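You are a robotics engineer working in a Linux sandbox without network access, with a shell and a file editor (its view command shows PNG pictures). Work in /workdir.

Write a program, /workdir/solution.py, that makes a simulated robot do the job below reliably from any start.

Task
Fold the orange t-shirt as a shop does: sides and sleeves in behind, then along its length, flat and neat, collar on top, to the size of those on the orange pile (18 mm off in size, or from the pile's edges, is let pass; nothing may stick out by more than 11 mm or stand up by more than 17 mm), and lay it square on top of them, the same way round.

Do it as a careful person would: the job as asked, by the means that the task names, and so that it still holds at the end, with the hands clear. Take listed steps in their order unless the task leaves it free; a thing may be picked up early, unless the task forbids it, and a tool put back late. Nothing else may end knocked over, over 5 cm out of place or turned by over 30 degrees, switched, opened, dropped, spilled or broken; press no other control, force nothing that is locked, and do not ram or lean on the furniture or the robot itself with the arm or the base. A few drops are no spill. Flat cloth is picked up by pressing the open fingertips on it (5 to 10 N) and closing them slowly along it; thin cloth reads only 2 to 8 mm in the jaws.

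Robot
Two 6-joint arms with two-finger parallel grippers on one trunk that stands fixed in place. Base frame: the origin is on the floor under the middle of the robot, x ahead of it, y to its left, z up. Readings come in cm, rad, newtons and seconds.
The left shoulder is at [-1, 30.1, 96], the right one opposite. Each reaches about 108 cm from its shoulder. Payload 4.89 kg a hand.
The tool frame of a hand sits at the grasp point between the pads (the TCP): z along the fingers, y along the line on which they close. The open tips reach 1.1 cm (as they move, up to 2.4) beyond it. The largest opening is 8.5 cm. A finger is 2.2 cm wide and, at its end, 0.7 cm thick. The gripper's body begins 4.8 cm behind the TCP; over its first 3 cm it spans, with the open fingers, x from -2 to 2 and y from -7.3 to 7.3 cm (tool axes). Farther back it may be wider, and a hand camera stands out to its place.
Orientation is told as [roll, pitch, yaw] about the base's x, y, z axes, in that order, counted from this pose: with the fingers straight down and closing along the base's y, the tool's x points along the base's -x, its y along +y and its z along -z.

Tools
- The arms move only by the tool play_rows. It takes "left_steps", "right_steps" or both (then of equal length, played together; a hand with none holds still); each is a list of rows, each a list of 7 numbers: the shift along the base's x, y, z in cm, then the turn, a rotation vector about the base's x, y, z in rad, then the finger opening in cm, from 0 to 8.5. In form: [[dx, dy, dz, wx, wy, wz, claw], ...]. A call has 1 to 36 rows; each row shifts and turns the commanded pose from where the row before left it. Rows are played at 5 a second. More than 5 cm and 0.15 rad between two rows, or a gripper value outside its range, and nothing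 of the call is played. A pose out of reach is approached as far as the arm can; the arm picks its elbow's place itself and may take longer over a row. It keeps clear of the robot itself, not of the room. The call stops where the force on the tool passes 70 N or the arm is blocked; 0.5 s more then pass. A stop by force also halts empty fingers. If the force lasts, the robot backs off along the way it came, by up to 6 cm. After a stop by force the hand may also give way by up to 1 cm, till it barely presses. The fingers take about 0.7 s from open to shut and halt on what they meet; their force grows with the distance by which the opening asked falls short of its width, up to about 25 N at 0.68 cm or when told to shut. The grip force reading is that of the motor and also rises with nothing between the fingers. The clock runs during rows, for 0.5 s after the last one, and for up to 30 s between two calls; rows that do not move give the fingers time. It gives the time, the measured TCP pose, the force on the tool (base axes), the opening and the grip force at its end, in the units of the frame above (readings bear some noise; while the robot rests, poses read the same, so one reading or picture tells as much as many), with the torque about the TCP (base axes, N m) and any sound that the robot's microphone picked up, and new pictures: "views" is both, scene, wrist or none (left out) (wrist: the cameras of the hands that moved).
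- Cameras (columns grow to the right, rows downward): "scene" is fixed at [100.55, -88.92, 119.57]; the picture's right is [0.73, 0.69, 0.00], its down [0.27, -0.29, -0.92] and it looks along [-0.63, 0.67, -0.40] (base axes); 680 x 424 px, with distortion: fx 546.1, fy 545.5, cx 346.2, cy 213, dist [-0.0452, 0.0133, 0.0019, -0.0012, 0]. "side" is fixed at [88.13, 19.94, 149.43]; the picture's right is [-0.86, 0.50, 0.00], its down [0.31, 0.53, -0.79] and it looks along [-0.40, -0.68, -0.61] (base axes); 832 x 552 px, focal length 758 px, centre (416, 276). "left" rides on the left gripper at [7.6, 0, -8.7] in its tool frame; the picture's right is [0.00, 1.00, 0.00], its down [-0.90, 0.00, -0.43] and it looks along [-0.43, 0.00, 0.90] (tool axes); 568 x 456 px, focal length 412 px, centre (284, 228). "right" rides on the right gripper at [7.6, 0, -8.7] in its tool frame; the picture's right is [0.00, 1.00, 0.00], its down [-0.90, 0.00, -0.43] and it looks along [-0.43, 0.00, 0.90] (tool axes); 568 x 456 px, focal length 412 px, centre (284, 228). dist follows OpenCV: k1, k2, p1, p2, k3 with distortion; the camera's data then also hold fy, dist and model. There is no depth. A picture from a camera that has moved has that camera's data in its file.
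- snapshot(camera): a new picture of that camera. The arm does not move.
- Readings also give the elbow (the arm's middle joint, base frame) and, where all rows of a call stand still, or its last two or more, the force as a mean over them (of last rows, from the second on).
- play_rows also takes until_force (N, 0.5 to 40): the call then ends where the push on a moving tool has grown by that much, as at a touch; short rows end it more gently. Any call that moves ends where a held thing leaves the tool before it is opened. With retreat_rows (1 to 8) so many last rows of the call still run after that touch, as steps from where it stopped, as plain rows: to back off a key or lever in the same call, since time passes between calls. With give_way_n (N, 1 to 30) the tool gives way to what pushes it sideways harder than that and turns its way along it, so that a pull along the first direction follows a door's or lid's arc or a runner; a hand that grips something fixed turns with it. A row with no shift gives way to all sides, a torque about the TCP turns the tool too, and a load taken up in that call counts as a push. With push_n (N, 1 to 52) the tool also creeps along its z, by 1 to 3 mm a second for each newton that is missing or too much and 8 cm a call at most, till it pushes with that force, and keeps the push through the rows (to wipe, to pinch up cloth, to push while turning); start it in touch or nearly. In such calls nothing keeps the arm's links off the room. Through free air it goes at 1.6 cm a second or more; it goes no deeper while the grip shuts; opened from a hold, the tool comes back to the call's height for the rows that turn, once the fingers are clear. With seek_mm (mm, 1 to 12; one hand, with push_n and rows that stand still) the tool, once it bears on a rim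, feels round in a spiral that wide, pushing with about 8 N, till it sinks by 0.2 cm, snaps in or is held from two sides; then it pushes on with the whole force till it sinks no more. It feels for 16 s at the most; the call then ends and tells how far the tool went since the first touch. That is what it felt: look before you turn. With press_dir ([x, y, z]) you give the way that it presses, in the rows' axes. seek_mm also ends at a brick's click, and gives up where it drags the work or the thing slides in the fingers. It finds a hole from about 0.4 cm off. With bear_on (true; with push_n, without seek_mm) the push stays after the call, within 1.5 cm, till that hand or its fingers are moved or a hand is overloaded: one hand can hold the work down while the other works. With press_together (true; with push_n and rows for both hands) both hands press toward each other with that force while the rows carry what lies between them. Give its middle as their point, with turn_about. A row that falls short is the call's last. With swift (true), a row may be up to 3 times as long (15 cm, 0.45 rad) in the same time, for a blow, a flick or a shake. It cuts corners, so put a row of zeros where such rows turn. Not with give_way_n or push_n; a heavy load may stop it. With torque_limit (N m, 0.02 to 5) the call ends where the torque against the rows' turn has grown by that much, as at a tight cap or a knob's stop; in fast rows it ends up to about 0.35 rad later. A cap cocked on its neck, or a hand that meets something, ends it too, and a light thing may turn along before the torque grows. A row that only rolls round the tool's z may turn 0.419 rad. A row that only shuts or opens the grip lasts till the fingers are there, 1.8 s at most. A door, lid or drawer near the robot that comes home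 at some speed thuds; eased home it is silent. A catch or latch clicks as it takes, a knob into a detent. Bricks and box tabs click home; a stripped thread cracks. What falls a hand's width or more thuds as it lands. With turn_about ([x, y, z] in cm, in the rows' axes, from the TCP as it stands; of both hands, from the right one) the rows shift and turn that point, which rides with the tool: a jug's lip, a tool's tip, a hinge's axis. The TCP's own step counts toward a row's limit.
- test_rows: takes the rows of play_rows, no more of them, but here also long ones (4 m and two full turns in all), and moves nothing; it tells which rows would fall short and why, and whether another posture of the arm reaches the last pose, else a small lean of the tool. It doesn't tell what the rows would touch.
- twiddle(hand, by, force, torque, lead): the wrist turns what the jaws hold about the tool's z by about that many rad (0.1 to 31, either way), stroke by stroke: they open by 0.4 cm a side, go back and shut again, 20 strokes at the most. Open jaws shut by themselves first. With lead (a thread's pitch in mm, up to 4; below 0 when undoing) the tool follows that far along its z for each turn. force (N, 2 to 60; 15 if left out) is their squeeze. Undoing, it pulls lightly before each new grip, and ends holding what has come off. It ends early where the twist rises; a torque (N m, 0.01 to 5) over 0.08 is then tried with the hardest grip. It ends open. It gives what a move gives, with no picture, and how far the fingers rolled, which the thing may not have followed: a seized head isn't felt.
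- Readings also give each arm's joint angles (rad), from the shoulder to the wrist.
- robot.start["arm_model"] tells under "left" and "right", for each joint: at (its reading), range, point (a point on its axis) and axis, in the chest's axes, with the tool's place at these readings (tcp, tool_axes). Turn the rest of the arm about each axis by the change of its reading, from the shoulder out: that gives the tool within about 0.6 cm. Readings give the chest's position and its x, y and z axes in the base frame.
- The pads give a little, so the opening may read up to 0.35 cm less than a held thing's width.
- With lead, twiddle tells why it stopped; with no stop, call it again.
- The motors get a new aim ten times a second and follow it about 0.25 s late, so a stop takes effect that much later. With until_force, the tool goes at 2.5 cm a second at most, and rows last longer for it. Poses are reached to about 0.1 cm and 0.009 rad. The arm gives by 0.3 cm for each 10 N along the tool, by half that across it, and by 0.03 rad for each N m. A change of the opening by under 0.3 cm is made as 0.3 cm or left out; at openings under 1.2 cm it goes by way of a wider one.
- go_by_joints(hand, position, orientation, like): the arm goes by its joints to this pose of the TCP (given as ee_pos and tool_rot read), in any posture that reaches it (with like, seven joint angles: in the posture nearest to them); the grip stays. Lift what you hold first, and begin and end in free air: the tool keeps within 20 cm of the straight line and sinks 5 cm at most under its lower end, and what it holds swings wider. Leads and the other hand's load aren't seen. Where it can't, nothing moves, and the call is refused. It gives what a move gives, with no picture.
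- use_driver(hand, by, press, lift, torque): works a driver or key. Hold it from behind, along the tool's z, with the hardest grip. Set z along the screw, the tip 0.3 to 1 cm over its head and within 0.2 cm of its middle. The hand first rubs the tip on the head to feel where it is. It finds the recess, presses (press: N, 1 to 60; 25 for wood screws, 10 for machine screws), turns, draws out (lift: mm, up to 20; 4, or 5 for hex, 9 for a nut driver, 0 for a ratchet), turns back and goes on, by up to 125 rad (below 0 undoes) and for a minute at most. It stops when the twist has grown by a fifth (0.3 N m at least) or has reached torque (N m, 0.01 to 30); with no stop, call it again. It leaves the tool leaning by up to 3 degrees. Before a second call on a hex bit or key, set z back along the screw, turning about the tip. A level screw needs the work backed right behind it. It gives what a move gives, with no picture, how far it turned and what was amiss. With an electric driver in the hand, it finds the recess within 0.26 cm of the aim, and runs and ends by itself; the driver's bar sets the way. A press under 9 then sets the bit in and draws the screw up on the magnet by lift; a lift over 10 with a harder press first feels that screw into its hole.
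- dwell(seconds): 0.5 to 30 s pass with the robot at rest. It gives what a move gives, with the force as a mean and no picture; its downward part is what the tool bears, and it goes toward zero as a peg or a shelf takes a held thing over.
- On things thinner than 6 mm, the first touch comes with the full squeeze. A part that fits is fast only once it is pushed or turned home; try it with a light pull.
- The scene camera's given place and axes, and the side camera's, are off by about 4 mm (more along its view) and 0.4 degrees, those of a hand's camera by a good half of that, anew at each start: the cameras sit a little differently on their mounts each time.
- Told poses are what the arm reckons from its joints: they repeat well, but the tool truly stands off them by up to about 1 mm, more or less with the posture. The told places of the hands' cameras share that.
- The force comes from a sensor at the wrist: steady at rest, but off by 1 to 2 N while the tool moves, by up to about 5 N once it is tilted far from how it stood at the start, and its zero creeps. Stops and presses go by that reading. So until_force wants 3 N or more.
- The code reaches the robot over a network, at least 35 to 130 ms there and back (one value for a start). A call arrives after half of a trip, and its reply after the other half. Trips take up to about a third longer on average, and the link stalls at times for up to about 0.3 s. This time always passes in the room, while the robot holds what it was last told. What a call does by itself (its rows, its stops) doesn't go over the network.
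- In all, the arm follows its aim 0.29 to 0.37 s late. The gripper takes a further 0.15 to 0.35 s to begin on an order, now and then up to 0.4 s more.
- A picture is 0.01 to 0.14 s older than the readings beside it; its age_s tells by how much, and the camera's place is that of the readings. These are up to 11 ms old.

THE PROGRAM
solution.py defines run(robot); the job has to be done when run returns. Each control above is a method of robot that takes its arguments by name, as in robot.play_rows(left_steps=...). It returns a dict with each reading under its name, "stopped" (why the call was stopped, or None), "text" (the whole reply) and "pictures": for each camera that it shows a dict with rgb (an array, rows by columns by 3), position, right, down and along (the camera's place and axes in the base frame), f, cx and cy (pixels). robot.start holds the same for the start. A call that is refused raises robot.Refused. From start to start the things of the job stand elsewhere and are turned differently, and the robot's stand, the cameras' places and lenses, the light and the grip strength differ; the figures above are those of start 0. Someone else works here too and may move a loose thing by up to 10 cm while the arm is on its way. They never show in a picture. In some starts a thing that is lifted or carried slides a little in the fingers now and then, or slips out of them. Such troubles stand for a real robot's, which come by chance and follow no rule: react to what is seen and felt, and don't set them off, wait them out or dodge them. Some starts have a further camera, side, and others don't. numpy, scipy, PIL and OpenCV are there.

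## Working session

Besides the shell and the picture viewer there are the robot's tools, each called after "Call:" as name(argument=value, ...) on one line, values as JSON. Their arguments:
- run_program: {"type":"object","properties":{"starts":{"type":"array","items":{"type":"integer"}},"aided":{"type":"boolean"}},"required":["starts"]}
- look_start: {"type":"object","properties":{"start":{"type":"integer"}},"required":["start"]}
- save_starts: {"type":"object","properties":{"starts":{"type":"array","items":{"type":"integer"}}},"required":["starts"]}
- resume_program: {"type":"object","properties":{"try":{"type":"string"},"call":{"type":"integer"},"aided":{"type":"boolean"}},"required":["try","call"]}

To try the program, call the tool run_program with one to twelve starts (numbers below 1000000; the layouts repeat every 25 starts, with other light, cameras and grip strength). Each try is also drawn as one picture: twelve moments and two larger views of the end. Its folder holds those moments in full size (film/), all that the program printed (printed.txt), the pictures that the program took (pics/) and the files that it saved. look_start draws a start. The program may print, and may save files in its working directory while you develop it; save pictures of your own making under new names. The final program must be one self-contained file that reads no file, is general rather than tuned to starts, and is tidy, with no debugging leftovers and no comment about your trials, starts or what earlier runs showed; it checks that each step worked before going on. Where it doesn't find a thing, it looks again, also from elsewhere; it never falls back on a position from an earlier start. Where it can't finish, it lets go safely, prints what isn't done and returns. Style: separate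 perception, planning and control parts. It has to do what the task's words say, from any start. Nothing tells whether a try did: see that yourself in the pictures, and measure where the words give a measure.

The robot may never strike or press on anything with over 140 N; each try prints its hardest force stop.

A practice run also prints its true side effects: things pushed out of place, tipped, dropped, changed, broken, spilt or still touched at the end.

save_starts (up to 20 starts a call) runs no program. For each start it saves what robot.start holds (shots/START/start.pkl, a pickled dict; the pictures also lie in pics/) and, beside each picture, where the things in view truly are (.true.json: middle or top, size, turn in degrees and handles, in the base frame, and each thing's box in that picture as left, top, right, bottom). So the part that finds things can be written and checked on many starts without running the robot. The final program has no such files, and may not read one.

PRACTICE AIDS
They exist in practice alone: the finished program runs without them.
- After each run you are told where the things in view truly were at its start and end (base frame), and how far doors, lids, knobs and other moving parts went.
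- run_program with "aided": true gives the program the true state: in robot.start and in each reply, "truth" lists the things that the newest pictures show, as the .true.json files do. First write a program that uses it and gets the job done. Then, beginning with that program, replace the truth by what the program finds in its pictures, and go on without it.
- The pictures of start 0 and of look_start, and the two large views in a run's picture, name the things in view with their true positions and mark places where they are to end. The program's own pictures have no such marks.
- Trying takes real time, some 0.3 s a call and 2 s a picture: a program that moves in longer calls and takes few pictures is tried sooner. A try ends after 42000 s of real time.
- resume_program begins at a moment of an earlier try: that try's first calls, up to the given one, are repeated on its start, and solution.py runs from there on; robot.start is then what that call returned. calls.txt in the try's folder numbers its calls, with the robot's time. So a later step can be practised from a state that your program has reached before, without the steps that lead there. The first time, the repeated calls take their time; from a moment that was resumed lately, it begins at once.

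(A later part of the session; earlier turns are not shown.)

View /workdir/view/m.jpg

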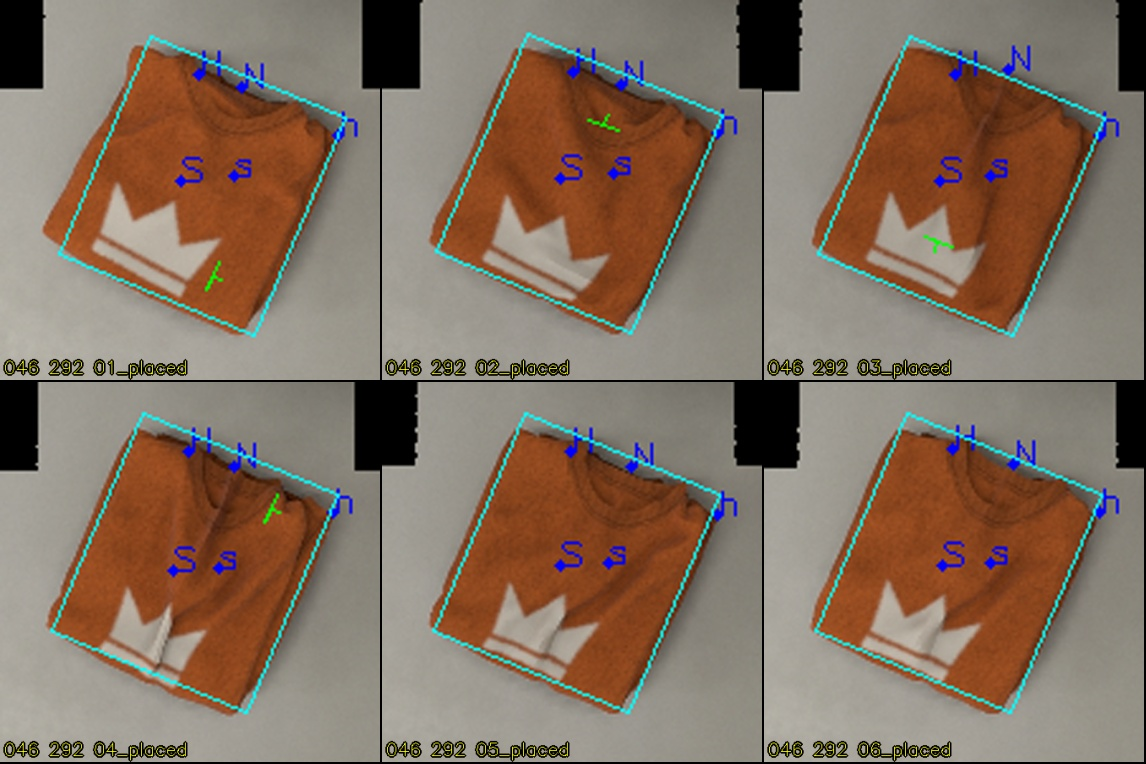

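```bash
cd /workdir && wc -l dev/*.py && cat dev/d_job.py
```

```text
    90 dev/a_geom.py
   294 dev/b2_shape.py
   176 dev/b_percep.py
   292 dev/c_control.py
   262 dev/d_job.py
    15 dev/e1.py
   128 dev/e10.py
     5 dev/e2.py
   138 dev/e3.py
    54 dev/e4.py
    74 dev/e5.py
    24 dev/e6.py
    61 dev/e7.py
    62 dev/e8.py
    28 dev/e9.py
    59 dev/f_exp.py
    14 dev/f_full.py
    21 dev/f_nudge.py
    11 dev/f_nudge0.py
    18 dev/f_push.py
     8 dev/f_survey.py
   111 dev/job0.py
   120 dev/job1.py
    41 dev/lib0.py
   627 dev/p_plan.py
   126 dev/x_debug.py
  2859 total


# ---------------------------------------------------------------- the job
ATTEMPTS, MOVES, OPENING_MOVES, PATTING_ROUNDS = 15, 80, 14, 3


class Job:
    """Looks, plans and acts in turn, and checks what each step has brought."""

    def __init__(self, robot):
        self.arms = Arms(robot)
        self.hands = Hands(self.arms)
        self.table = self.pile = self.pile_top = self.pile_home = self.cloth = self.strip_length = None
        self.moves, self.on_pile = 0, False

    def demand(self, flaws):
        """Stops the attempt at the worst flaw, if that is too bad. It grows less strict as the moves run out."""
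        worst = max(flaws, key=flaws.get)
        if flaws[worst] > np.interp(self.moves, (0.3 * MOVES, MOVES), (1.0, 1.4)):
            raise Mishap(worst)

    def overview(self, shift=0.0):
        z = self.hands.table_z
        places = {hand: (42, y + shift, z + 55) for hand, y in self.hands.lanes.items()}
        return TopView(self.hands.photograph(places, 48) + self.hands.photograph(places, 76), z + 0.5)

    def survey(self):
        """Finds the table, the pile and the heaped shirt."""
        for shift in (0, -9, 9):
            view = self.overview(shift)
            blobs = sorted(view.blobs()[:2], key=pile_likeness)
            if len(blobs) == 2 and pile_likeness(blobs[1]) > 0.85:
                break
        else:
            raise Mishap("the shirt and the pile can't be made out")
        heap = points_of(blobs[0]).mean(0)
        near, far, left = table_bounds(view, heap)
        near = near or points_of(view.seen)[:, 0].min() + 8
        self.table = Table(self.hands.table_z, near, far or near + 70, left or self.hands.lanes["left"] + 40)
        self.table.z = self.hands.table_z = self.hands.feel("left", bare_spot(view, self.table, ARM_BASE["left"] + (45, -15)))
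        self.pile = box_round(blobs[1])
        self.pile_top = self.hands.feel("right", self.pile.frame.origin)
        self.find_pile()
        self.look(heap)

    def relief(self):
        """The heights of what lies on the pile."""
        x, y = self.pile.frame.origin
        places = [(x - 4, y + 10), (x - 13, y + 3), (x - 4, y - 6)]
        pictures = [self.hands.photograph({"right": at_height(place, self.table.z + 40)}, x + 6)[0] for place in places]
        return Relief(pictures, self.pile.frame, self.pile_top - 4, self.pile_top + 6)

    def view_pile(self, z):
        """The view from above the pile and the cloth that is nearest to its place."""
        x, y = middle = self.pile.frame.origin
        view = TopView(self.hands.photograph({"right": (x - 2, y, self.table.z + 40)}, x + 5), z)
        blobs = view.blobs()
        if not blobs:
            raise Mishap("the pile is out of sight")
        return view, min(blobs, key=lambda blob: distance(points_of(blob), middle).min())

    def find_pile(self):
        """Measures the pile anew; returns whether it was seen clear of other cloth."""
        for _ in range(3):
            view, blob = self.view_pile(self.pile_top - 1.2)
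            if pile_likeness(blob) < 0.85:
                return False
            before, self.pile = self.pile, folded_shirt_box(view, blob)
            if distance(before.frame.origin, self.pile.frame.origin) < 3:
                break
        return True

    def look(self, middle, height=0.5):
        """Takes the loose shirt in from above."""
        z = self.table.z
        for _ in range(3):
            places = {hand: (middle[0] - 3, SIDE[hand] * max(SIDE[hand] * middle[1] + 15, -8), z + 48) for hand in HANDS}
            view = TopView(self.hands.photograph(places, middle[0] - 6) + self.hands.photograph(places, middle[0] + 10), z + height)
            if view.misses(self.pile):
                self.hands.make_way("left")
                self.find_pile()
            pile = self.pile.outside(MAP_XY) < 3
            blobs = view.blobs(pile) or self.overview().blobs(pile)
            if not blobs:
                raise Mishap("the shirt is out of sight")
            self.cloth = Cloth(view, blobs[0])
            if view.shows_all_of(blobs[0]):
                return
            middle = self.cloth.middle

    def make(self, move):
        self.moves += 1
        self.hands.perform(move)

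    def perform(self, move):
        """Makes a move on the table and looks at what has come of it."""
        self.make(move)
        self.look(move.outcome, move.height)

    def free_place(self):
        return free_place(self.table, self.pile)

    def width(self):
        """The width to fold to, which allows for the bulge of the folds."""
        return self.pile.size[0] - 0.4

    def locate(self, up, low, high):
        """The frame of the shirt, which must be neatly folded in at u = low and u = high."""
        frame = self.cloth.locate(up, low, high)
        self.demand(long_flaws(self.cloth, frame, low, high))
        return frame

    def fold_first_side(self):
        """Takes the shirt up and lays it down till it is flat, then folds one side in behind. Returns that move."""
        done, failed = [], []
        for _ in range(OPENING_MOVES):
            move = opening_move(self.cloth, self.width(), self.table, self.pile, done, failed)
            try:
                self.perform(move)
                if move.name == "crease":
                    return move
                done, failed = [*done, move], []
            except Mishap as mishap:
                done, failed = done if isinstance(mishap, EmptyPinch) else [], [*failed, move]
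                self.hands.put_down(self.free_place())
                self.look(self.cloth.middle)
        raise Mishap("the shirt would not lie flat")

    def fold_second_side(self, first):
        """Folds the other side and its sleeve in behind; the shirt lies face down for that."""
        line = np.sign(first.release.way @ normal_of(first.up)) * self.width() / 2
        frame = self.locate(first.up, *sorted((line, -line * np.inf)))
        move = side_fold(self.cloth, frame, -line, self.table)
        self.perform(move)
        return move

    def fold_length(self, second):
        """Folds the shirt along its length, which brings the collar on top."""
        strip = self.locate(second.up, -self.width() / 2, self.width() / 2)
        drawing = drawing_move(self.cloth, strip, self.table, self.pile)
        if drawing:
            self.perform(drawing)
            strip = self.locate(strip.up, -self.width() / 2, self.width() / 2)
        self.strip_length = self.cloth.extent(strip, 1, 1, 0, 8)
        move = length_fold(self.cloth, strip, self.table)
        self.perform(move)
        return move

    def package(self, fold):
        """The rectangle of the folded shirt on the table, which must be neat."""
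        package = self.cloth.box(fold.up)
        self.demand(package_flaws(self.cloth, package, self.pile.size, self.strip_length))
        return package

    def slide_pile(self, way, length):
        """Slides the pile along one of its axes and sees where it has got to."""
        self.hands.make_way("left")
        self.hands.push("right", self.pile, way, length)
        self.pile.frame.origin += length * way
        seen = box_round(self.view_pile(self.pile_top - 1.2)[1])
        self.pile = Box(Frame(seen.frame.origin, seen.frame.axis_nearest(self.pile.frame.up)), self.pile.size)

    def restore_pile(self):
        """Slides the pile back if it has been fetched."""
        for _ in range(4 if self.pile_home is not None else 0):
            offset = self.pile_home - self.pile.frame.origin
            way = self.pile.frame.axis_nearest(offset)
            if np.linalg.norm(offset) < 2.5:
                self.pile_home = None
                return
            self.slide_pile(way, way @ offset)
        if self.pile_home is not None:
            raise Mishap("the pile is not back in its place")

    def stack(self, fold):
        """Lays the folded shirt on the pile, which is first fetched nearer if the left hand can't get to it."""
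        package = self.package(fold)
        self.hands.make_way("left")
        measured, shift = self.find_pile(), reaching_shift(self.pile, self.pile_top)
        if measured and shift:
            self.pile_home = self.pile.frame.origin.copy() if self.pile_home is None else self.pile_home
            self.slide_pile(self.pile.frame.side, shift)
            measured = self.find_pile()
            self.look(package.frame.origin, fold.height)
            package = self.package(fold)
        if not measured:
            raise Mishap("the pile can't be measured")
        self.on_pile = True
        self.make(stack_move(self.cloth, package, self.pile, self.pile_top, self.table))

    def insist(self, step, previous):
        """Does a step that follows a move; if its pinch catches nothing, looks again and does it anew."""
        for _ in range(2):
            try:
                return step(previous)
            except EmptyPinch:
                self.hands.put_down(self.free_place())
                self.look(self.cloth.middle, previous.height)
        return step(previous)

    def smooth(self):
        """Pats down what stands up on the pile, and inspects the shirt there."""
        self.hands.make_way("left")
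        relief, curled = self.relief(), scooped_spots(self.pile, self.pile_top + 3.5)
        for _ in range(PATTING_ROUNDS):
            places = relief.peaks(flat_level(relief, self.pile_top) + 0.7)[:5] + curled
            if not places or places[0][2] > self.pile_top + 5.5:
                break
            self.hands.pat("right", places, angle_of(self.pile.frame.up))
            relief, curled = self.relief(), []
        self.demand(stack_flaws(Cloth(*self.view_pile(self.pile_top + 1.3)), relief, self.pile, self.pile_top))

    def start_over(self):
        """Gets the shirt back on the table and finds it."""
        self.hands.put_down(self.free_place())
        if self.on_pile:
            self.hands.make_way("left")
            spot = self.relief().spot_above(self.pile_top + 0.6)
            if spot is not None:
                self.make(unstack_move(spot[:2], spot[2] - 1.5 - self.table.z, self.table, self.pile))
            self.on_pile = False
        self.restore_pile()
        self.look(self.free_place())

    def attempt(self):
        if self.cloth:
            self.start_over()
        else:
            self.survey()
        move = self.fold_first_side()
        for step in (self.fold_second_side, self.fold_length, self.stack):
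            move = self.insist(step, move)
        self.smooth()
        if self.pile_home is not None:
            self.restore_pile()
            self.smooth()

    def do(self):
        """Returns what is not done, or None."""
        for number in range(1, ATTEMPTS + 1):
            try:
                return self.attempt()
            except Mishap as mishap:
                print(f"Attempt {number} fell short: {mishap}.")
                if number == ATTEMPTS or self.moves >= MOVES:
                    return str(mishap)

    def finish(self):
        """Leaves the pile in its place and the hands empty and clear. Returns what is not done, or None."""
        try:
            if self.cloth:
                self.hands.put_down(self.free_place())
                self.restore_pile()
            self.hands.make_way(*HANDS)
        except Mishap as mishap:
            return str(mishap)


def run(robot):
    job = Job(robot)
    undone = [trouble for trouble in (job.do(), job.finish()) if trouble]
    print(f"The job is not done as asked: {'; '.join(undone)}." if undone else "The shirt lies folded on the pile.")
```

```bash
cd /workdir && cat dev/c_control.py; cat build.sh; cat /tmp/sub.py
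```

```text
# ---------------------------------------------------------------- control
ROWS_PER_CALL = 36


def tip_length(opening):
    """How far the fingertips reach beyond the TCP at an opening."""
    return TIP_LENGTH - (5.72 - np.sqrt(5.72 ** 2 - (opening / 2 - 0.49) ** 2))


def rows_through(poses, openings):
    """The rows that lead through poses given as (place of the shut fingertips, yaw, tilt)."""
    places = [tip - TIP_LENGTH * finger_direction(tilt) for tip, _, tilt in poses]
    turns = [attitude(yaw, tilt) for _, yaw, tilt in poses]
    return [[*(q - p), *(b * a.inv()).as_rotvec(), opening]
            for p, q, a, b, opening in zip(places, places[1:], turns, turns[1:], openings)]


class Arms:
    """Moves the two hands and keeps the newest readings."""

    def __init__(self, robot):
        self.robot = robot
        self.reading = dict(robot.start)
        self.grip = {h: 0.0 if self.reading[h + "_grip_force"] > 8 else min(self.opening(h), WIDE_OPEN) for h in HANDS}
        self.yaw = {h: self.reading[h + "_tool_rot"][2] for h in HANDS}

    def position(self, hand):
        return np.array(self.reading[hand + "_ee_pos"], float)

    def turn(self, hand):
        return Rotation.from_euler("xyz", self.reading[hand + "_tool_rot"])

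    def tip(self, hand):
        return self.position(hand) + TIP_LENGTH * self.turn(hand).apply(-UP)

    def force(self, hand):
        return np.array(self.reading[hand + "_contact_force"], float)

    def opening(self, hand):
        return float(self.reading[hand + "_opening"])

    def holds(self, hand):
        return self.grip[hand] == 0 and self.opening(hand) > 0.08

    def play(self, rows, **options):
        """Plays rows, given by hand; returns why they were stopped, or None."""
        count = len(next(iter(rows.values())))
        for first in range(0, count, ROWS_PER_CALL):
            steps = {h + "_steps": np.asarray(r, float)[first:first + ROWS_PER_CALL].tolist() for h, r in rows.items()}
            try:
                reply = self.robot.play_rows(**steps, **options)
            except self.robot.Refused as refusal:
                raise Mishap(f"a motion was refused: {refusal}") from refusal
            self.reading.update(reply)
            for hand in rows:
                played = np.array(steps[hand + "_steps"])
                expected = self.yaw[hand] + played[:, 5].sum()
                self.grip[hand], self.yaw[hand] = played[-1, 6], expected + wrap(self.present_yaw(hand) - expected)
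            if reply["stopped"]:
                return reply["stopped"]
        return None

    def present_yaw(self, hand):
        _, _, z, w = self.turn(hand).as_quat()
        return 2 * np.arctan2(z, w)

    def present_tilt(self, hand):
        swing = (self.turn(hand) * attitude(-self.present_yaw(hand))).as_rotvec()
        return np.array([-swing[1], swing[0]])

    def rows_along(self, routes, speed, spare=SPARE_REACH):
        """Rows that take hands together through lists of (tip, yaw, tilt); they lean as needed to keep some reach spare."""
        stops = {h: [[*self.tip(h), self.yaw[h], *self.present_tilt(h)]] for h in routes}
        for waypoint in zip(*routes.values()):
            tips = [tip for tip, _, _ in waypoint]
            for hand, (tip, yaw, tilt) in zip(routes, waypoint):
                stops[hand].append([*tip, yaw, *easy_tilt(hand, tip, tilt + splay(tip, tips), spare=spare)[0]])
        stops = {h: np.array(s) for h, s in stops.items()}
        legs = np.array([np.diff(s, axis=0) for s in stops.values()])
        spans = np.maximum(np.linalg.norm(legs[..., :3], axis=-1) / (speed / 5), np.linalg.norm(legs[..., 3:], axis=-1) / 0.135)
        marks = np.concatenate([[0], np.cumsum(spans.max(0) + 1e-3)])
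        pace = np.ones(int(np.ceil(marks[-1] + 1)))
        pace[[0, -1]] = 0.5
        times = np.concatenate([[0], np.cumsum(pace)]) * marks[-1] / pace.sum()
        rows = {}
        for hand, table in stops.items():
            states = np.transpose([np.interp(times, marks, column) for column in table.T])
            rows[hand] = rows_through([(s[:3], s[3], s[4:]) for s in states], itertools.repeat(self.grip[hand]))
        return rows

    def travel(self, routes, speed=22.0, spare=SPARE_REACH):
        """Follows routes to their ends. Open hands go on where they have only lost touch with something."""
        for _ in range(3):
            stopped = self.play(self.rows_along(routes, speed, spare))
            if stopped and not ("left the tool" in stopped and all(self.grip[h] for h in routes)):
                raise Mishap(stopped)
            if max(distance(self.tip(h), route[-1][0]) for h, route in routes.items()) < 1.0:
                return
            routes = {h: route[-1:] for h, route in routes.items()}
        if max(distance(self.tip(h), route[-1][0]) for h, route in routes.items()) > 5.0:
            raise Mishap("a place is out of reach")

    def picture(self, hand):
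        return self.robot.snapshot(camera=hand)["pictures"][hand]


class Hands:
    """The things that the hands do."""

    def __init__(self, arms):
        self.arms, self.table_z = arms, USUAL_TABLE_HEIGHT
        self.lanes = {"left": max(arms.tip("left")[1], 20), "right": arms.tip("right")[1]}

    def raised(self, hand, height=16.0):
        tip = self.arms.tip(hand)
        return at_height(tip, max(tip[2], self.table_z + height)), self.arms.yaw[hand], self.arms.present_tilt(hand)

    def untangle(self):
        """Draws one hand after the other level toward its own side, for arms that are in each other's way."""
        for hand, limit in (("left", self.lanes["left"] + 40), ("right", self.lanes["right"] - 8)):
            tip, yaw, tilt = self.raised(hand, 8)
            aside = np.clip(SIDE[hand] * (limit - tip[1]), 0, 25) * np.array([0, SIDE[hand], 0])
            with contextlib.suppress(Mishap):
                self.arms.travel({hand: [(tip + share * aside, yaw, tilt) for share in (0.1, 1)]})

    def fly(self, goals):
        """Takes empty hands up and over to goals, given as (tip, yaw, tilt)."""
        try:
            self.arms.travel({hand: [self.raised(hand), goal] for hand, goal in goals.items()})
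        except Mishap:
            self.untangle()
            self.arms.travel({hand: [self.raised(hand), goal] for hand, goal in goals.items()})

    def make_way(self, *hands):
        """Takes idle hands out of the way."""
        rest = {"left": (44, self.lanes["left"] + 18), "right": (44, self.lanes["right"] - 8)}
        if hands:
            self.fly({hand: (at_height(rest[hand], self.table_z + 42), 0.0, NO_TILT) for hand in hands})

    def photograph(self, places, aim):
        """Pictures from hands held at places, or as near as they reach, and turned toward the line x = aim."""
        goals = {}
        for hand, place in places.items():
            self.arms.grip[hand] = WIDE_OPEN
            tip = np.array(place, float)
            while True:
                pitch = 0.445 - np.arctan2(aim - tip[0] + 4, tip[2] + 12 - self.table_z)
                if Posture(hand, tip, np.array([-pitch, 0])).margin() > 2.2 or tip[0] < 38:
                    break
                tip -= (1.0, 0.0, 0.2)
            goals[hand] = tip, 0.0, np.array([-pitch, 0])
        with contextlib.suppress(Mishap):
            self.fly(goals)
        return [self.arms.picture(hand) for hand in places]

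    def feel(self, hand, xy):
        """The level of what lies at a place, by a light touch."""
        arms = self.arms
        arms.grip[hand] = 3.0
        arms.travel({hand: [(at_height(xy, self.table_z + height), 0.0, NO_TILT) for height in (22, 10)]})
        touched = arms.play({hand: [[0, 0, -0.5, 0, 0, 0, 3.0]] * ROWS_PER_CALL}, until_force=4.0)
        z = arms.tip(hand)[2] + TIP_LENGTH - tip_length(3.0)
        arms.travel({hand: [self.raised(hand, 30)]})
        if not touched:
            raise Mishap("the table can't be felt")
        return z

    def pinch_poses(self, hand, grasp, yaw, lean, openings):
        """The tool's (tip, yaw, tilt) at each opening while the pinning finger stays in its place."""
        poses, support = [], self.table_z + grasp.level
        place, dips = at_height(grasp.xy, support), np.minimum(grasp.dip / np.maximum(openings, 0.9), 0.3)
        tilt = easy_tilt(hand, place, lean + dips[0] * np.array(grasp.sweep), yaw)[0]
        for opening, more in zip(openings, np.diff(dips, prepend=dips[0])):
            deeper = tilt + min(more, 0.14) * np.array(grasp.sweep)
            tilt = deeper if Posture(hand, place, deeper).margin() > 0.5 else tilt
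            closing = attitude(yaw, tilt).apply((0, 1, 0))
            sweep = closing * np.sign(closing[:2] @ grasp.sweep)
            middle = at_height(grasp.xy, support + grasp.thickness) - sweep * opening / 2
            if not poses:
                rise = max(support + 0.1 + abs(closing[2]) * opening / 2 - middle[2], 0)
            poses.append((middle + rise * UP + finger_direction(tilt) * (TIP_LENGTH - tip_length(opening)), yaw, tilt))
        return poses

    def pinch(self, move, hands):
        """Presses the open fingertips on the cloth and shuts them."""
        grasps = {hand: move.grasps[hand] for hand in hands}
        arms, routes, rows = self.arms, {}, {}
        force = max(g.force for g in grasps.values())
        steps = int(np.ceil((max(g.opening for g in grasps.values()) - 1.4) / 1.65))
        for hand, grasp in grasps.items():
            arms.grip[hand] = grasp.opening
            lean = splay(grasp.xy, [g.xy for g in move.grasps.values()])
            openings = [*np.linspace(grasp.opening, 1.4, steps + 1), 0, 0]
            poses = self.pinch_poses(hand, grasp, move.yaws[hand], lean, np.maximum(openings, grasp.thickness))
            tip, yaw, tilt = poses[0]
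            routes[hand] = [(tip + height * UP, yaw, tilt - lean) for height in (14, 3.5)]
            rows[hand] = np.array(rows_through(poses, openings[1:]))
            rows[hand][:-1, 2] += 0.02
        arms.travel(routes, spare=0.4)
        arms.play({h: [[0, 0, -0.5, 0, 0, 0, g.opening]] * 7 for h, g in grasps.items()}, until_force=force)
        for _ in range(4):
            arms.play({h: [[0, 0, 0, 0, 0, 0, g.opening]] * 3 for h, g in grasps.items()}, push_n=force)
            if min(arms.force(hand)[2] for hand in grasps) > force / 2:
                break
        arms.play(rows)
        if not all(arms.holds(hand) for hand in grasps):
            raise EmptyPinch("a pinch caught nothing")

    def pat(self, hand, places, yaw):
        """Presses cloth down lightly at places (x, y, z), one after the other."""
        arms = self.arms
        arms.grip[hand] = 1.6
        for place in places:
            arms.travel({hand: [(place + height * UP, yaw, NO_TILT) for height in (7, 1.2)]})
            arms.play({hand: [[0, 0, -0.5, 0, 0, 0, 1.6]] * 12}, until_force=6.0)
            arms.travel({hand: [(place + 7 * UP, yaw, NO_TILT)]}, 10)

    def push(self, hand, box, way, length):
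        """Slides a stack along one of its axes, with both fingertips against the foot of its side."""
        self.arms.grip[hand] = 8.0
        behind = box.frame.origin - way * (np.abs(box.frame.local(box.frame.origin + way)) @ box.size / 2 + 1.3)

        low, yaw = self.table_z + 0.5 + tip_length(8.0) - TIP_LENGTH, wrap(angle_of(way), np.pi)

        def route(*steps):
            return {hand: [(at_height(behind + along * way, low + height), yaw, NO_TILT) for along, height in steps]}

        self.fly({hand: route((-3, 18))[hand][0]})
        self.arms.travel(route((-3, 5), (-3, 0)), 12)
        self.arms.travel(route(*((along, 0) for along in np.linspace(0, length, 5))), 7)
        self.arms.travel(route((length - 3, 0.5), (length - 4, 18)), 12)

    def stretch(self, slack):
        """Parts the hands till the cloth between them is taut, by `slack` at most; returns each one's shift."""
        arms = self.arms
        line = (arms.tip("left") - arms.tip("right"))[:2]
        across, steps = at_height(unit(line), 0), int(np.ceil(slack))
        if steps > 1 and arms.play({h: [[*(SIDE[h] * across * slack / steps / 2), 0, 0, 0, 0]] * steps for h in HANDS}, until_force=3.5):
            slack = max(distance(arms.tip("left"), arms.tip("right")) - np.linalg.norm(line) - 1.2, 0.5)
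        return {hand: SIDE[hand] * across * slack / 2 for hand in HANDS}

    def follow(self, routes, speed):
        """Carries the cloth along routes and checks that it is still held."""
        self.arms.travel({hand: [(tip, yaw, NO_TILT) for tip, yaw in route] for hand, route in routes.items()}, speed)
        if not all(self.arms.holds(hand) for hand in routes):
            raise Mishap("the shirt slipped out")

    def let_go(self, hands, release):
        """Opens the fingers, lifting a leaning hand so that its lower finger doesn't dig in, and rises."""
        arms, way = self.arms, at_height(release.way, 0)
        steps, rows = int(np.ceil(release.opening / 1.4)), {}
        for hand in hands:
            rise = max(abs(arms.turn(hand).apply((0, 1, 0))[2]) * release.opening / 2 - 0.3, 0.06)
            step = (way * release.shift + rise * UP) / steps
            rows[hand] = [[*step, 0, 0, 0, release.opening * (i + 1) / steps] for i in range(steps)]
        arms.play(rows)
        exit_path = ((0.8, 0.1), (1.0, 1.0), (1.1, 4), (1.1, 9))
        routes = {hand: [(arms.tip(hand) + share * release.stroke * way + rise * UP, arms.yaw[hand], NO_TILT)
                         for share, rise in exit_path] for hand in hands}
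        arms.play(arms.rows_along(routes, 8))

    def perform(self, move):
        """Carries a planned move out."""
        self.make_way(*(hand for hand in HANDS if hand not in move.grasps))
        self.pinch(move, move.grasps)
        scant = [hand for hand, grasp in move.grasps.items() if self.arms.opening(hand) < grasp.bulk]
        if scant:
            self.let_go(scant, Release(stroke=0.0))
            self.pinch(move, scant)
        if move.lift:
            self.follow(move.lift, move.lift_speed)
        shifts = self.stretch(move.slack) if move.slack else dict.fromkeys(HANDS, 0.0)
        self.follow({hand: [(tip + shifts[hand], yaw) for tip, yaw in route] for hand, route in move.lay.items()}, move.lay_speed)
        self.let_go(list(move.grasps), move.release)

    def put_down(self, place):
        """Lets go of whatever is still held; from higher up it is first brought low over a free place."""
        arms = self.arms
        empty = [hand for hand in HANDS if arms.grip[hand] == 0 and not arms.holds(hand)]
        holding = [hand for hand in HANDS if arms.holds(hand)]
        if empty:
            self.let_go(empty, Release(opening=5.0))
        if holding and max(arms.tip(hand)[2] for hand in holding) > self.table_z + 14:
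            self.make_way(*empty)
            shift = at_height(place - np.mean([arms.tip(hand)[:2] for hand in holding], 0), 0)
            tips = {hand: arms.tip(hand) + shift for hand in holding}
            routes = {hand: [(at_height(tip, z), arms.yaw[hand], NO_TILT) for z in (tip[2], self.table_z + 8)] for hand, tip in tips.items()}
            arms.play(arms.rows_along(routes, 18))
        if holding:
            self.let_go(holding, Release(opening=5.0))
#!/bin/sh
cd /workdir
cat dev/a_geom.py dev/b_percep.py dev/b2_shape.py dev/p_plan.py dev/c_control.py dev/d_job.py "$@" > solution.py
python3 -m py_compile solution.py
def sub(f,*pairs):
    s=open(f).read()
    for a,b in zip(pairs[::2],pairs[1::2]):
        assert a in s,(f,a); s=s.replace(a,b)
    open(f,'w').write(s)
```

```bash
cd /workdir && sed -n 1,330p dev/p_plan.py
```

```text
# ---------------------------------------------------------------- planning
ARM_BASE = {"left": np.array([6.0, 42.0]), "right": np.array([6.0, -42.0])}
SHOULDER_Z, SHOULDER_ASIDE, UPPER_ARM, FOREARM = 96.0, 13.8, 42.5, 39.1
WRIST_ASIDE, WRIST_AHEAD, TOOL_LENGTH = 13.4, 10.0, 24.2
TIP_LENGTH, WIDE_OPEN = 2.4, 8.5
USUAL_TABLE_HEIGHT, FOREARM_CLEARANCE = 74.0, 12.5
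LEANS = np.array(sorted(np.arange(-0.7, 1.41, 0.05), key=abs))
NO_TILT, SPARE_REACH, TOO_AWKWARD = np.zeros(2), 2.0, 13.0


def attitude(yaw=0.0, tilt=NO_TILT):
    """Tool turn: fingers down, yawed, then leaned so that they point along `tilt`, by its length."""
    return Rotation.from_rotvec([tilt[1], -tilt[0], 0]) * Rotation.from_rotvec(UP * yaw)


def finger_direction(tilt):
    lean = np.linalg.norm(tilt, axis=-1)
    return at_height(unit(tilt) * np.sin(lean)[..., None], -np.cos(lean))


class Posture:
    """How an arm stands with its shut fingertips at places; its joints are told from the arm's base."""

    def __init__(self, hand, tips, tilts):
        self.side, self.tips, self.base = SIDE[hand], tips, at_height(ARM_BASE[hand], SHOULDER_Z)
        fingers = finger_direction(tilts)
        self.wrist = tips - (TOOL_LENGTH + TIP_LENGTH) * fingers - self.base
        self.radius = np.hypot(self.wrist[..., 0], self.wrist[..., 1])
        self.outward = at_height(heading(angle_of(self.wrist) + self.side * np.arcsin(np.minimum(WRIST_ASIDE / self.radius, 1))), 0)
        self.joint = self.wrist - WRIST_AHEAD * unit(np.cross(np.cross(UP, self.outward), -fingers))
        self.span = np.hypot((self.joint * self.outward).sum(-1), self.joint[..., 2])

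    def margin(self):
        """How many cm the arm has to spare; far below zero where its forearm would come near the table."""
        spare = np.minimum(UPPER_ARM + FOREARM - self.span, self.radius - np.interp(self.tips[..., 2], (95, 125), (27, 20)))
        return spare - 100 * (SHOULDER_Z + self.joint[..., 2] < USUAL_TABLE_HEIGHT + FOREARM_CLEARANCE)

    def room_for(self, other):
        """How far the other arm's hand and wrist stay from this upper arm."""
        bend = np.arccos(np.minimum((UPPER_ARM ** 2 + self.span ** 2 - FOREARM ** 2) / (2 * UPPER_ARM * self.span), 1))
        rise = (np.arcsin(self.joint[..., 2] / self.span) + bend)[..., None]
        way = np.cos(rise) * self.outward + np.sin(rise) * UP
        shoulder = self.base - self.side * SHOULDER_ASIDE * np.cross(UP, self.outward)
        parts = other.base + np.array([other.joint, other.wrist, (other.wrist + other.tips - other.base) / 2]) - shoulder
        return distance(parts, np.clip((parts * way).sum(-1, keepdims=True), 0, UPPER_ARM) * way).min(0)


def easy_tilt(hand, tips, wanted=NO_TILT, pinch_yaw=None, spare=SPARE_REACH):
    """The tilts nearest to the wanted one with which a hand gets to places, and the cm then lacking.

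    For a pinch the hand leans only across its fingers' way, so that both of them touch."""
    tips = np.asarray(tips, float)[..., None, :]
    way = unit(tips[..., :2] - ARM_BASE[hand])
    if pinch_yaw is not None:
        way, spare = heading(pinch_yaw) * np.sign(way @ heading(pinch_yaw))[..., None], 0.8
    tilts = wanted + LEANS[:, None] * way
    margins = np.minimum(Posture(hand, tips, tilts).margin(), spare)
    best = margins.argmax(-1)[..., None]
    return np.take_along_axis(tilts, best[..., None], -2)[..., 0, :], spare - np.take_along_axis(margins, best, -1)[..., 0]


def splay(tip, tips):
    """The tilt that keeps a wrist away from the other one when the hands work close together."""
    offset = (np.sum(tips, 0) - len(tips) * np.asarray(tip))[:2]
    return unit(offset) * np.clip((26 - np.linalg.norm(offset)) / 55, 0, 0.2)


def strain(tips, lean_cost):
    """How awkward places are for the hands, given by hand; from TOO_AWKWARD on they can hardly be reached."""
    leaning, cost, postures = 0.0, 0.0, []
    for hand, places in tips.items():
        tilts, lacking = easy_tilt(hand, places)
        leaning += np.linalg.norm(tilts, axis=-1)
        cost += 6 * lacking
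        postures.append(Posture(hand, places, tilts))
    cost += sum(4 * np.maximum(18.5 - a.room_for(b), 0) for a, b in itertools.permutations(postures, 2))
    return lean_cost * leaning + cost + 25 * (cost >= TOO_AWKWARD)


def pair_strain(left, right, z):
    """How awkward it is to pinch at two places at once."""
    slant = np.abs(wrap(angle_of(left - right) - np.pi / 2))
    return (strain({"left": at_height(left, z), "right": at_height(right, z)}, 30)
            + 8 * np.maximum(slant - 0.9, 0) ** 2 + 100 * np.maximum(slant - 1.65, 0))


def wrist_roll(hand, xy, yaw):
    """About how far a yaw takes the last joint from the middle of its range."""
    offset = np.asarray(xy) - ARM_BASE[hand]
    return yaw - angle_of(offset) - SIDE[hand] * np.arcsin(min(WRIST_ASIDE / np.linalg.norm(offset), 1))


@dataclass
class Table:
    z: float
    near: float
    far: float
    left: float


@dataclass
class Grasp:
    """A pinch at `xy` that raises a ridge of cloth, on a support `level` above the table.

    With `sweep`, one finger stays at xy and the other comes along that way to meet it, starting `dip` lower.
    The jaws hold at least `bulk` if it has caught all the layers that it should."""
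    xy: np.ndarray
    ridge: np.ndarray
    opening: float = 3.6
    thickness: float = 0.3
    sweep: tuple = (0.0, 0.0)
    dip: float = 0.0
    force: float = 6.0
    level: float = 0.0
    bulk: float = 0.0


@dataclass
class Release:
    """The fingers open while the hands move `shift` along a way; then they stroke the pinched edge down along it."""
    way: tuple = (0.0, 0.0)
    opening: float = 3.2
    shift: float = 0.0
    stroke: float = 1.7


@dataclass
class Move:
    """Pinch, lift, part the hands by up to `slack` till the cloth is taut, lay and let go.

    `lift` and `lay` list (place of the fingertips, yaw) for each hand. The shirt ends round `outcome`,
    its edges about `height` above the table and, where that is known, its collar toward `up`.
    `prospect` is the cost of getting the first fold done by way of this move."""
    name: str
    grasps: dict
    yaws: dict
    lift: dict
    lay: dict
    release: Release
    outcome: np.ndarray
    height: float = 0.5
    up: np.ndarray = None
    slack: float = 0.0
    lift_speed: float = 22.0
    lay_speed: float = 19.0
    prospect: float = np.inf

    def feasible(self, table):
        """Whether the arms get everywhere without being in each other's way."""
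        tips = {hand: np.array([at_height(grasp.xy, table.z), *(tip for tip, _ in self.lift.get(hand, []) + self.lay[hand])])
                for hand, grasp in self.grasps.items()}
        return strain(tips, 0).max() < TOO_AWKWARD


def by_cost(options):
    return sorted(options, key=lambda option: option[0])


def cheapest(options):
    """The choice with the least cost out of (cost, choice), or None."""
    return by_cost(options)[0][1] if options else None


def most_promising(moves):
    return min(filter(None, moves), key=lambda move: move.prospect, default=None)


def tip_grasp(corner):
    """Takes a corner between the fingers, from both its sides."""
    return Grasp(corner.tip + 1.9 * corner.inward, corner.inward, 4.6)


def edge_grasp(edge_point, inward, ridge, depth, **details):
    """One finger pins the cloth and the other sweeps its edge up."""
    return Grasp(edge_point + depth * inward, ridge, depth + 1.3, sweep=inward, **details)


def either_way_strain(a, b, z):
    """The strain of two pinches if each goes to the hand that it suits."""
    return np.minimum(pair_strain(a, b, z), pair_strain(b, a, z))


def pinch_strain(grasps, table):
    """How awkward pinches are; those at the table's edge or close to an arm's base count extra."""
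    cost = sum(20 * max(table.near + 1 - g.xy[0], 0) + 2 * max(37 - distance(g.xy, ARM_BASE[hand]), 0) for hand, g in grasps.items())
    if len(grasps) == 2:
        return cost + pair_strain(grasps["left"].xy, grasps["right"].xy, table.z)
    return cost + strain({hand: at_height(g.xy, table.z) for hand, g in grasps.items()}, 30)


def choose_yaws(grasps, ends, table):
    """The yaw for each pinch that suits the wrist, also where the hand ends (place, added yaw), cameras apart.

    It departs from the ridge's line only where the hand has to lean."""
    yaws = {}
    for hand, grasp in grasps.items():
        end, turn = ends[hand]
        apart = sum(unit(grasp.xy - g.xy) * 40 / max(distance(grasp.xy, g.xy), 10) for g in grasps.values())

        def cost(yaw):
            roll = max(abs(wrist_roll(hand, grasp.xy, yaw)), abs(wrist_roll(hand, end, yaw + turn)))
            return 0.3 * roll + 30 * max(roll - 2.8, 0) + heading(yaw) @ apart

        def unease(twist):
            tilt, lacking = easy_tilt(hand, at_height(grasp.xy, table.z + grasp.level), pinch_yaw=angle_of(grasp.ridge) + twist)
            return abs(twist) + 1.5 * np.linalg.norm(tilt) + 2 * lacking

        line = angle_of(grasp.ridge) + min(np.linspace(-1.5, 1.5, 31), key=unease)
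        yaws[hand] = min(wrap(line, np.pi) + np.pi * np.arange(-1, 2), key=cost)
    return yaws


@dataclass
class Hang:
    """How the shirt hangs from hands a gap apart; points are (toward the left hand, down).

    `sequels` lists the choices for what follows, each as pairs of points to pinch."""
    gap: float
    outline: np.ndarray
    sequels: np.ndarray

    @property
    def depth(self):
        return self.outline[:, 1].max()


def hang_between(left, right, sequels, spare_gap):
    """The hang of the shirt from two of its points; a wide span sags."""
    line, gap = Frame((left + right) / 2, normal_of(right - left)), distance(left, right) + spare_gap

    def hung(points):
        local = line.local(points)
        return np.stack([local[..., 0], np.abs(local[..., 1])], -1)

    return Hang(gap, hung(OUTLINE) + (0, 0.4 * max(gap - 42, 0)), hung(np.array(sequels)))


ROUGH_HANG = Hang(56, np.array([(-28, 0), (28, 0), (-18, 36), (18, 36), (0, 38)]),
                  np.array([[[(-26, 0), (26, 0)], [(-9, 33), (9, 33)]]]))
STRING_HANG = Hang(0, np.array([(-5, -2), (5, -2), (-13, 40), (13, 40), (-10, 54), (10, 54)]), np.array([[[(0, 0), (0, 52)]]]))
LAY_EXTRA, LAY_HEIGHT = 3.0, 1.3


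@dataclass
class Lay:
    """Where the hands end (their middle), the way they drag, and the way from the right one to the left."""
    end: np.ndarray
    drag: np.ndarray
    across: np.ndarray
    cost: float = 0.0


def choose_lay(hands, hang, ways, table, pile, outlook=None):
    """The best place to lay the shirt down. `ways` lists (angle of the drag, angle from right hand to left, cost).

    `outlook` gives a further cost for the most promising places."""
    ends = np.meshgrid(np.arange(table.near, table.far, 2.5), np.arange(pile.frame.origin[1], table.left, 3.0))
    ends = np.stack(ends, -1).reshape(-1, 2)
    held_line = np.linspace((-0.5, 0), (0.5, 0), 6) * hang.gap
    spots = np.vstack([hang.outline, (hang.outline + np.roll(hang.outline, 1, 0)) / 2, held_line, hang.outline / 2])
    options = []
    for drag_angle, across_angle, cost in ways:
        drag, across = heading(drag_angle), heading(across_angle)

        def laid(points, ends):
            return ends[:, None] + points[:, :1] * across - points[:, 1:] * drag

        cloth = laid(spots, ends)
        room = np.min([cloth[..., 0] - table.near - 4, table.far - 8 - cloth[..., 0], table.left - 3 - cloth[..., 1],
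                       pile.outside(cloth) - 6.5], axis=0).min(1)
        keep = np.argsort(-np.minimum(room, 0), kind="stable")[:max(40, (room > -3).sum())]
        costs = cost + np.interp(room[keep], (-100, -3, 0, 6), (1500, 14, 2, 0))
        for back, height, lean_cost in ((0, LAY_HEIGHT, 6), (hang.depth + LAY_EXTRA, hang.depth + 2, 2)):
            middle = at_height(ends[keep] - back * drag, table.z + height)
            costs += strain({hand: middle + at_height(SIDE[hand] * across * hang.gap / 2, 0) for hand in hands}, lean_cost)
        sequel_costs = []
        for sequel in hang.sequels:
            pairs = [laid(pair, ends[keep]).swapaxes(0, 1) for pair in sequel]
            sequel_costs.append(sum(either_way_strain(a, b, table.z) for a, b in pairs))
        costs += 0.6 * np.min(sequel_costs, 0) + 0.1 * np.mean(sequel_costs, 0)
        options.append((costs.min(), Lay(ends[keep][costs.argmin()], drag, across, costs.min())))
    if outlook:
        options = [(cost + 0.7 * outlook(hang, lay, table, pile), lay) for cost, lay in by_cost(options)[:8]]
    return cheapest(options)


def pair_ways(senses, turns=range(-60, 61, 10), best_turn=0):
    """Ways to lay with both hands, turned by degrees: sense -1 drags toward the robot, +1 away from it."""
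    return [(turn + (np.pi if sense < 0 else 0), turn + np.pi / 2, 4 * (turn - np.radians(best_turn)) ** 2 + 0.5 * sense)
            for sense in senses for turn in np.radians(turns)]


STRING_WAYS = [(sign * np.pi / 2 + turn, turn, 8 * turn ** 2) for sign in (1, -1) for turn in (-0.3, 0, 0.3)]


def turning_sense(left, right, bulk):
    """The sense of the lay that turns a shirt over which is taken at two places, with its bulk at a third."""
    return 1 if normal_of(left - right) @ (bulk - right) < 0 else -1


class Hold:
    """Hands that carry the shirt as one: they keep their gap and swing round to the line of a lay."""

    def __init__(self, grasps, lay, table, spare_gap=0.0):
        self.start = np.mean([g.xy for g in grasps.values()], 0)
        if len(grasps) == 2:
            line = grasps["left"].xy - grasps["right"].xy
            self.gap, self.bearing = np.linalg.norm(line) + spare_gap, angle_of(line)
            self.swing = wrap(angle_of(lay.across) - self.bearing)
            self.turns = {h: self.swing + wrap(angle_of(-SIDE[h] * line) - angle_of(g.ridge)) for h, g in grasps.items()}
        else:
            self.gap = self.bearing = self.swing = 0.0
            self.turns = {h: wrap(angle_of(-lay.drag) - angle_of(g.ridge), np.pi) for h, g in grasps.items()}
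        ends = {h: (lay.end + SIDE[h] * lay.across * self.gap / 2, self.turns[h]) for h in grasps}
        self.yaws = choose_yaws(grasps, ends, table)

    def routes(self, path):
        """The hands' routes along a path of (their middle, z, share of the swing done)."""
        return {hand: [(at_height(middle + SIDE[hand] * self.gap / 2 * heading(self.bearing + share * self.swing), z),
                        yaw + share * self.turns[hand]) for middle, z, share in path] for hand, yaw in self.yaws.items()}


def hanging_move(name, grasps, middle, hang, lay, table):
    """Lifts the shirt over its middle till it hangs free, then draws it down onto the table."""
    hold, high = Hold(grasps, lay, table, -0.5), table.z + hang.depth + 2
    level = table.z + max(g.level for g in grasps.values())
    top = lay.end - (hang.depth + LAY_EXTRA) * lay.drag
    lift = [(hold.start, level + 3, 0), (hold.start + 0.6 * (middle - hold.start), level + 0.55 * (high - level), 0),
```

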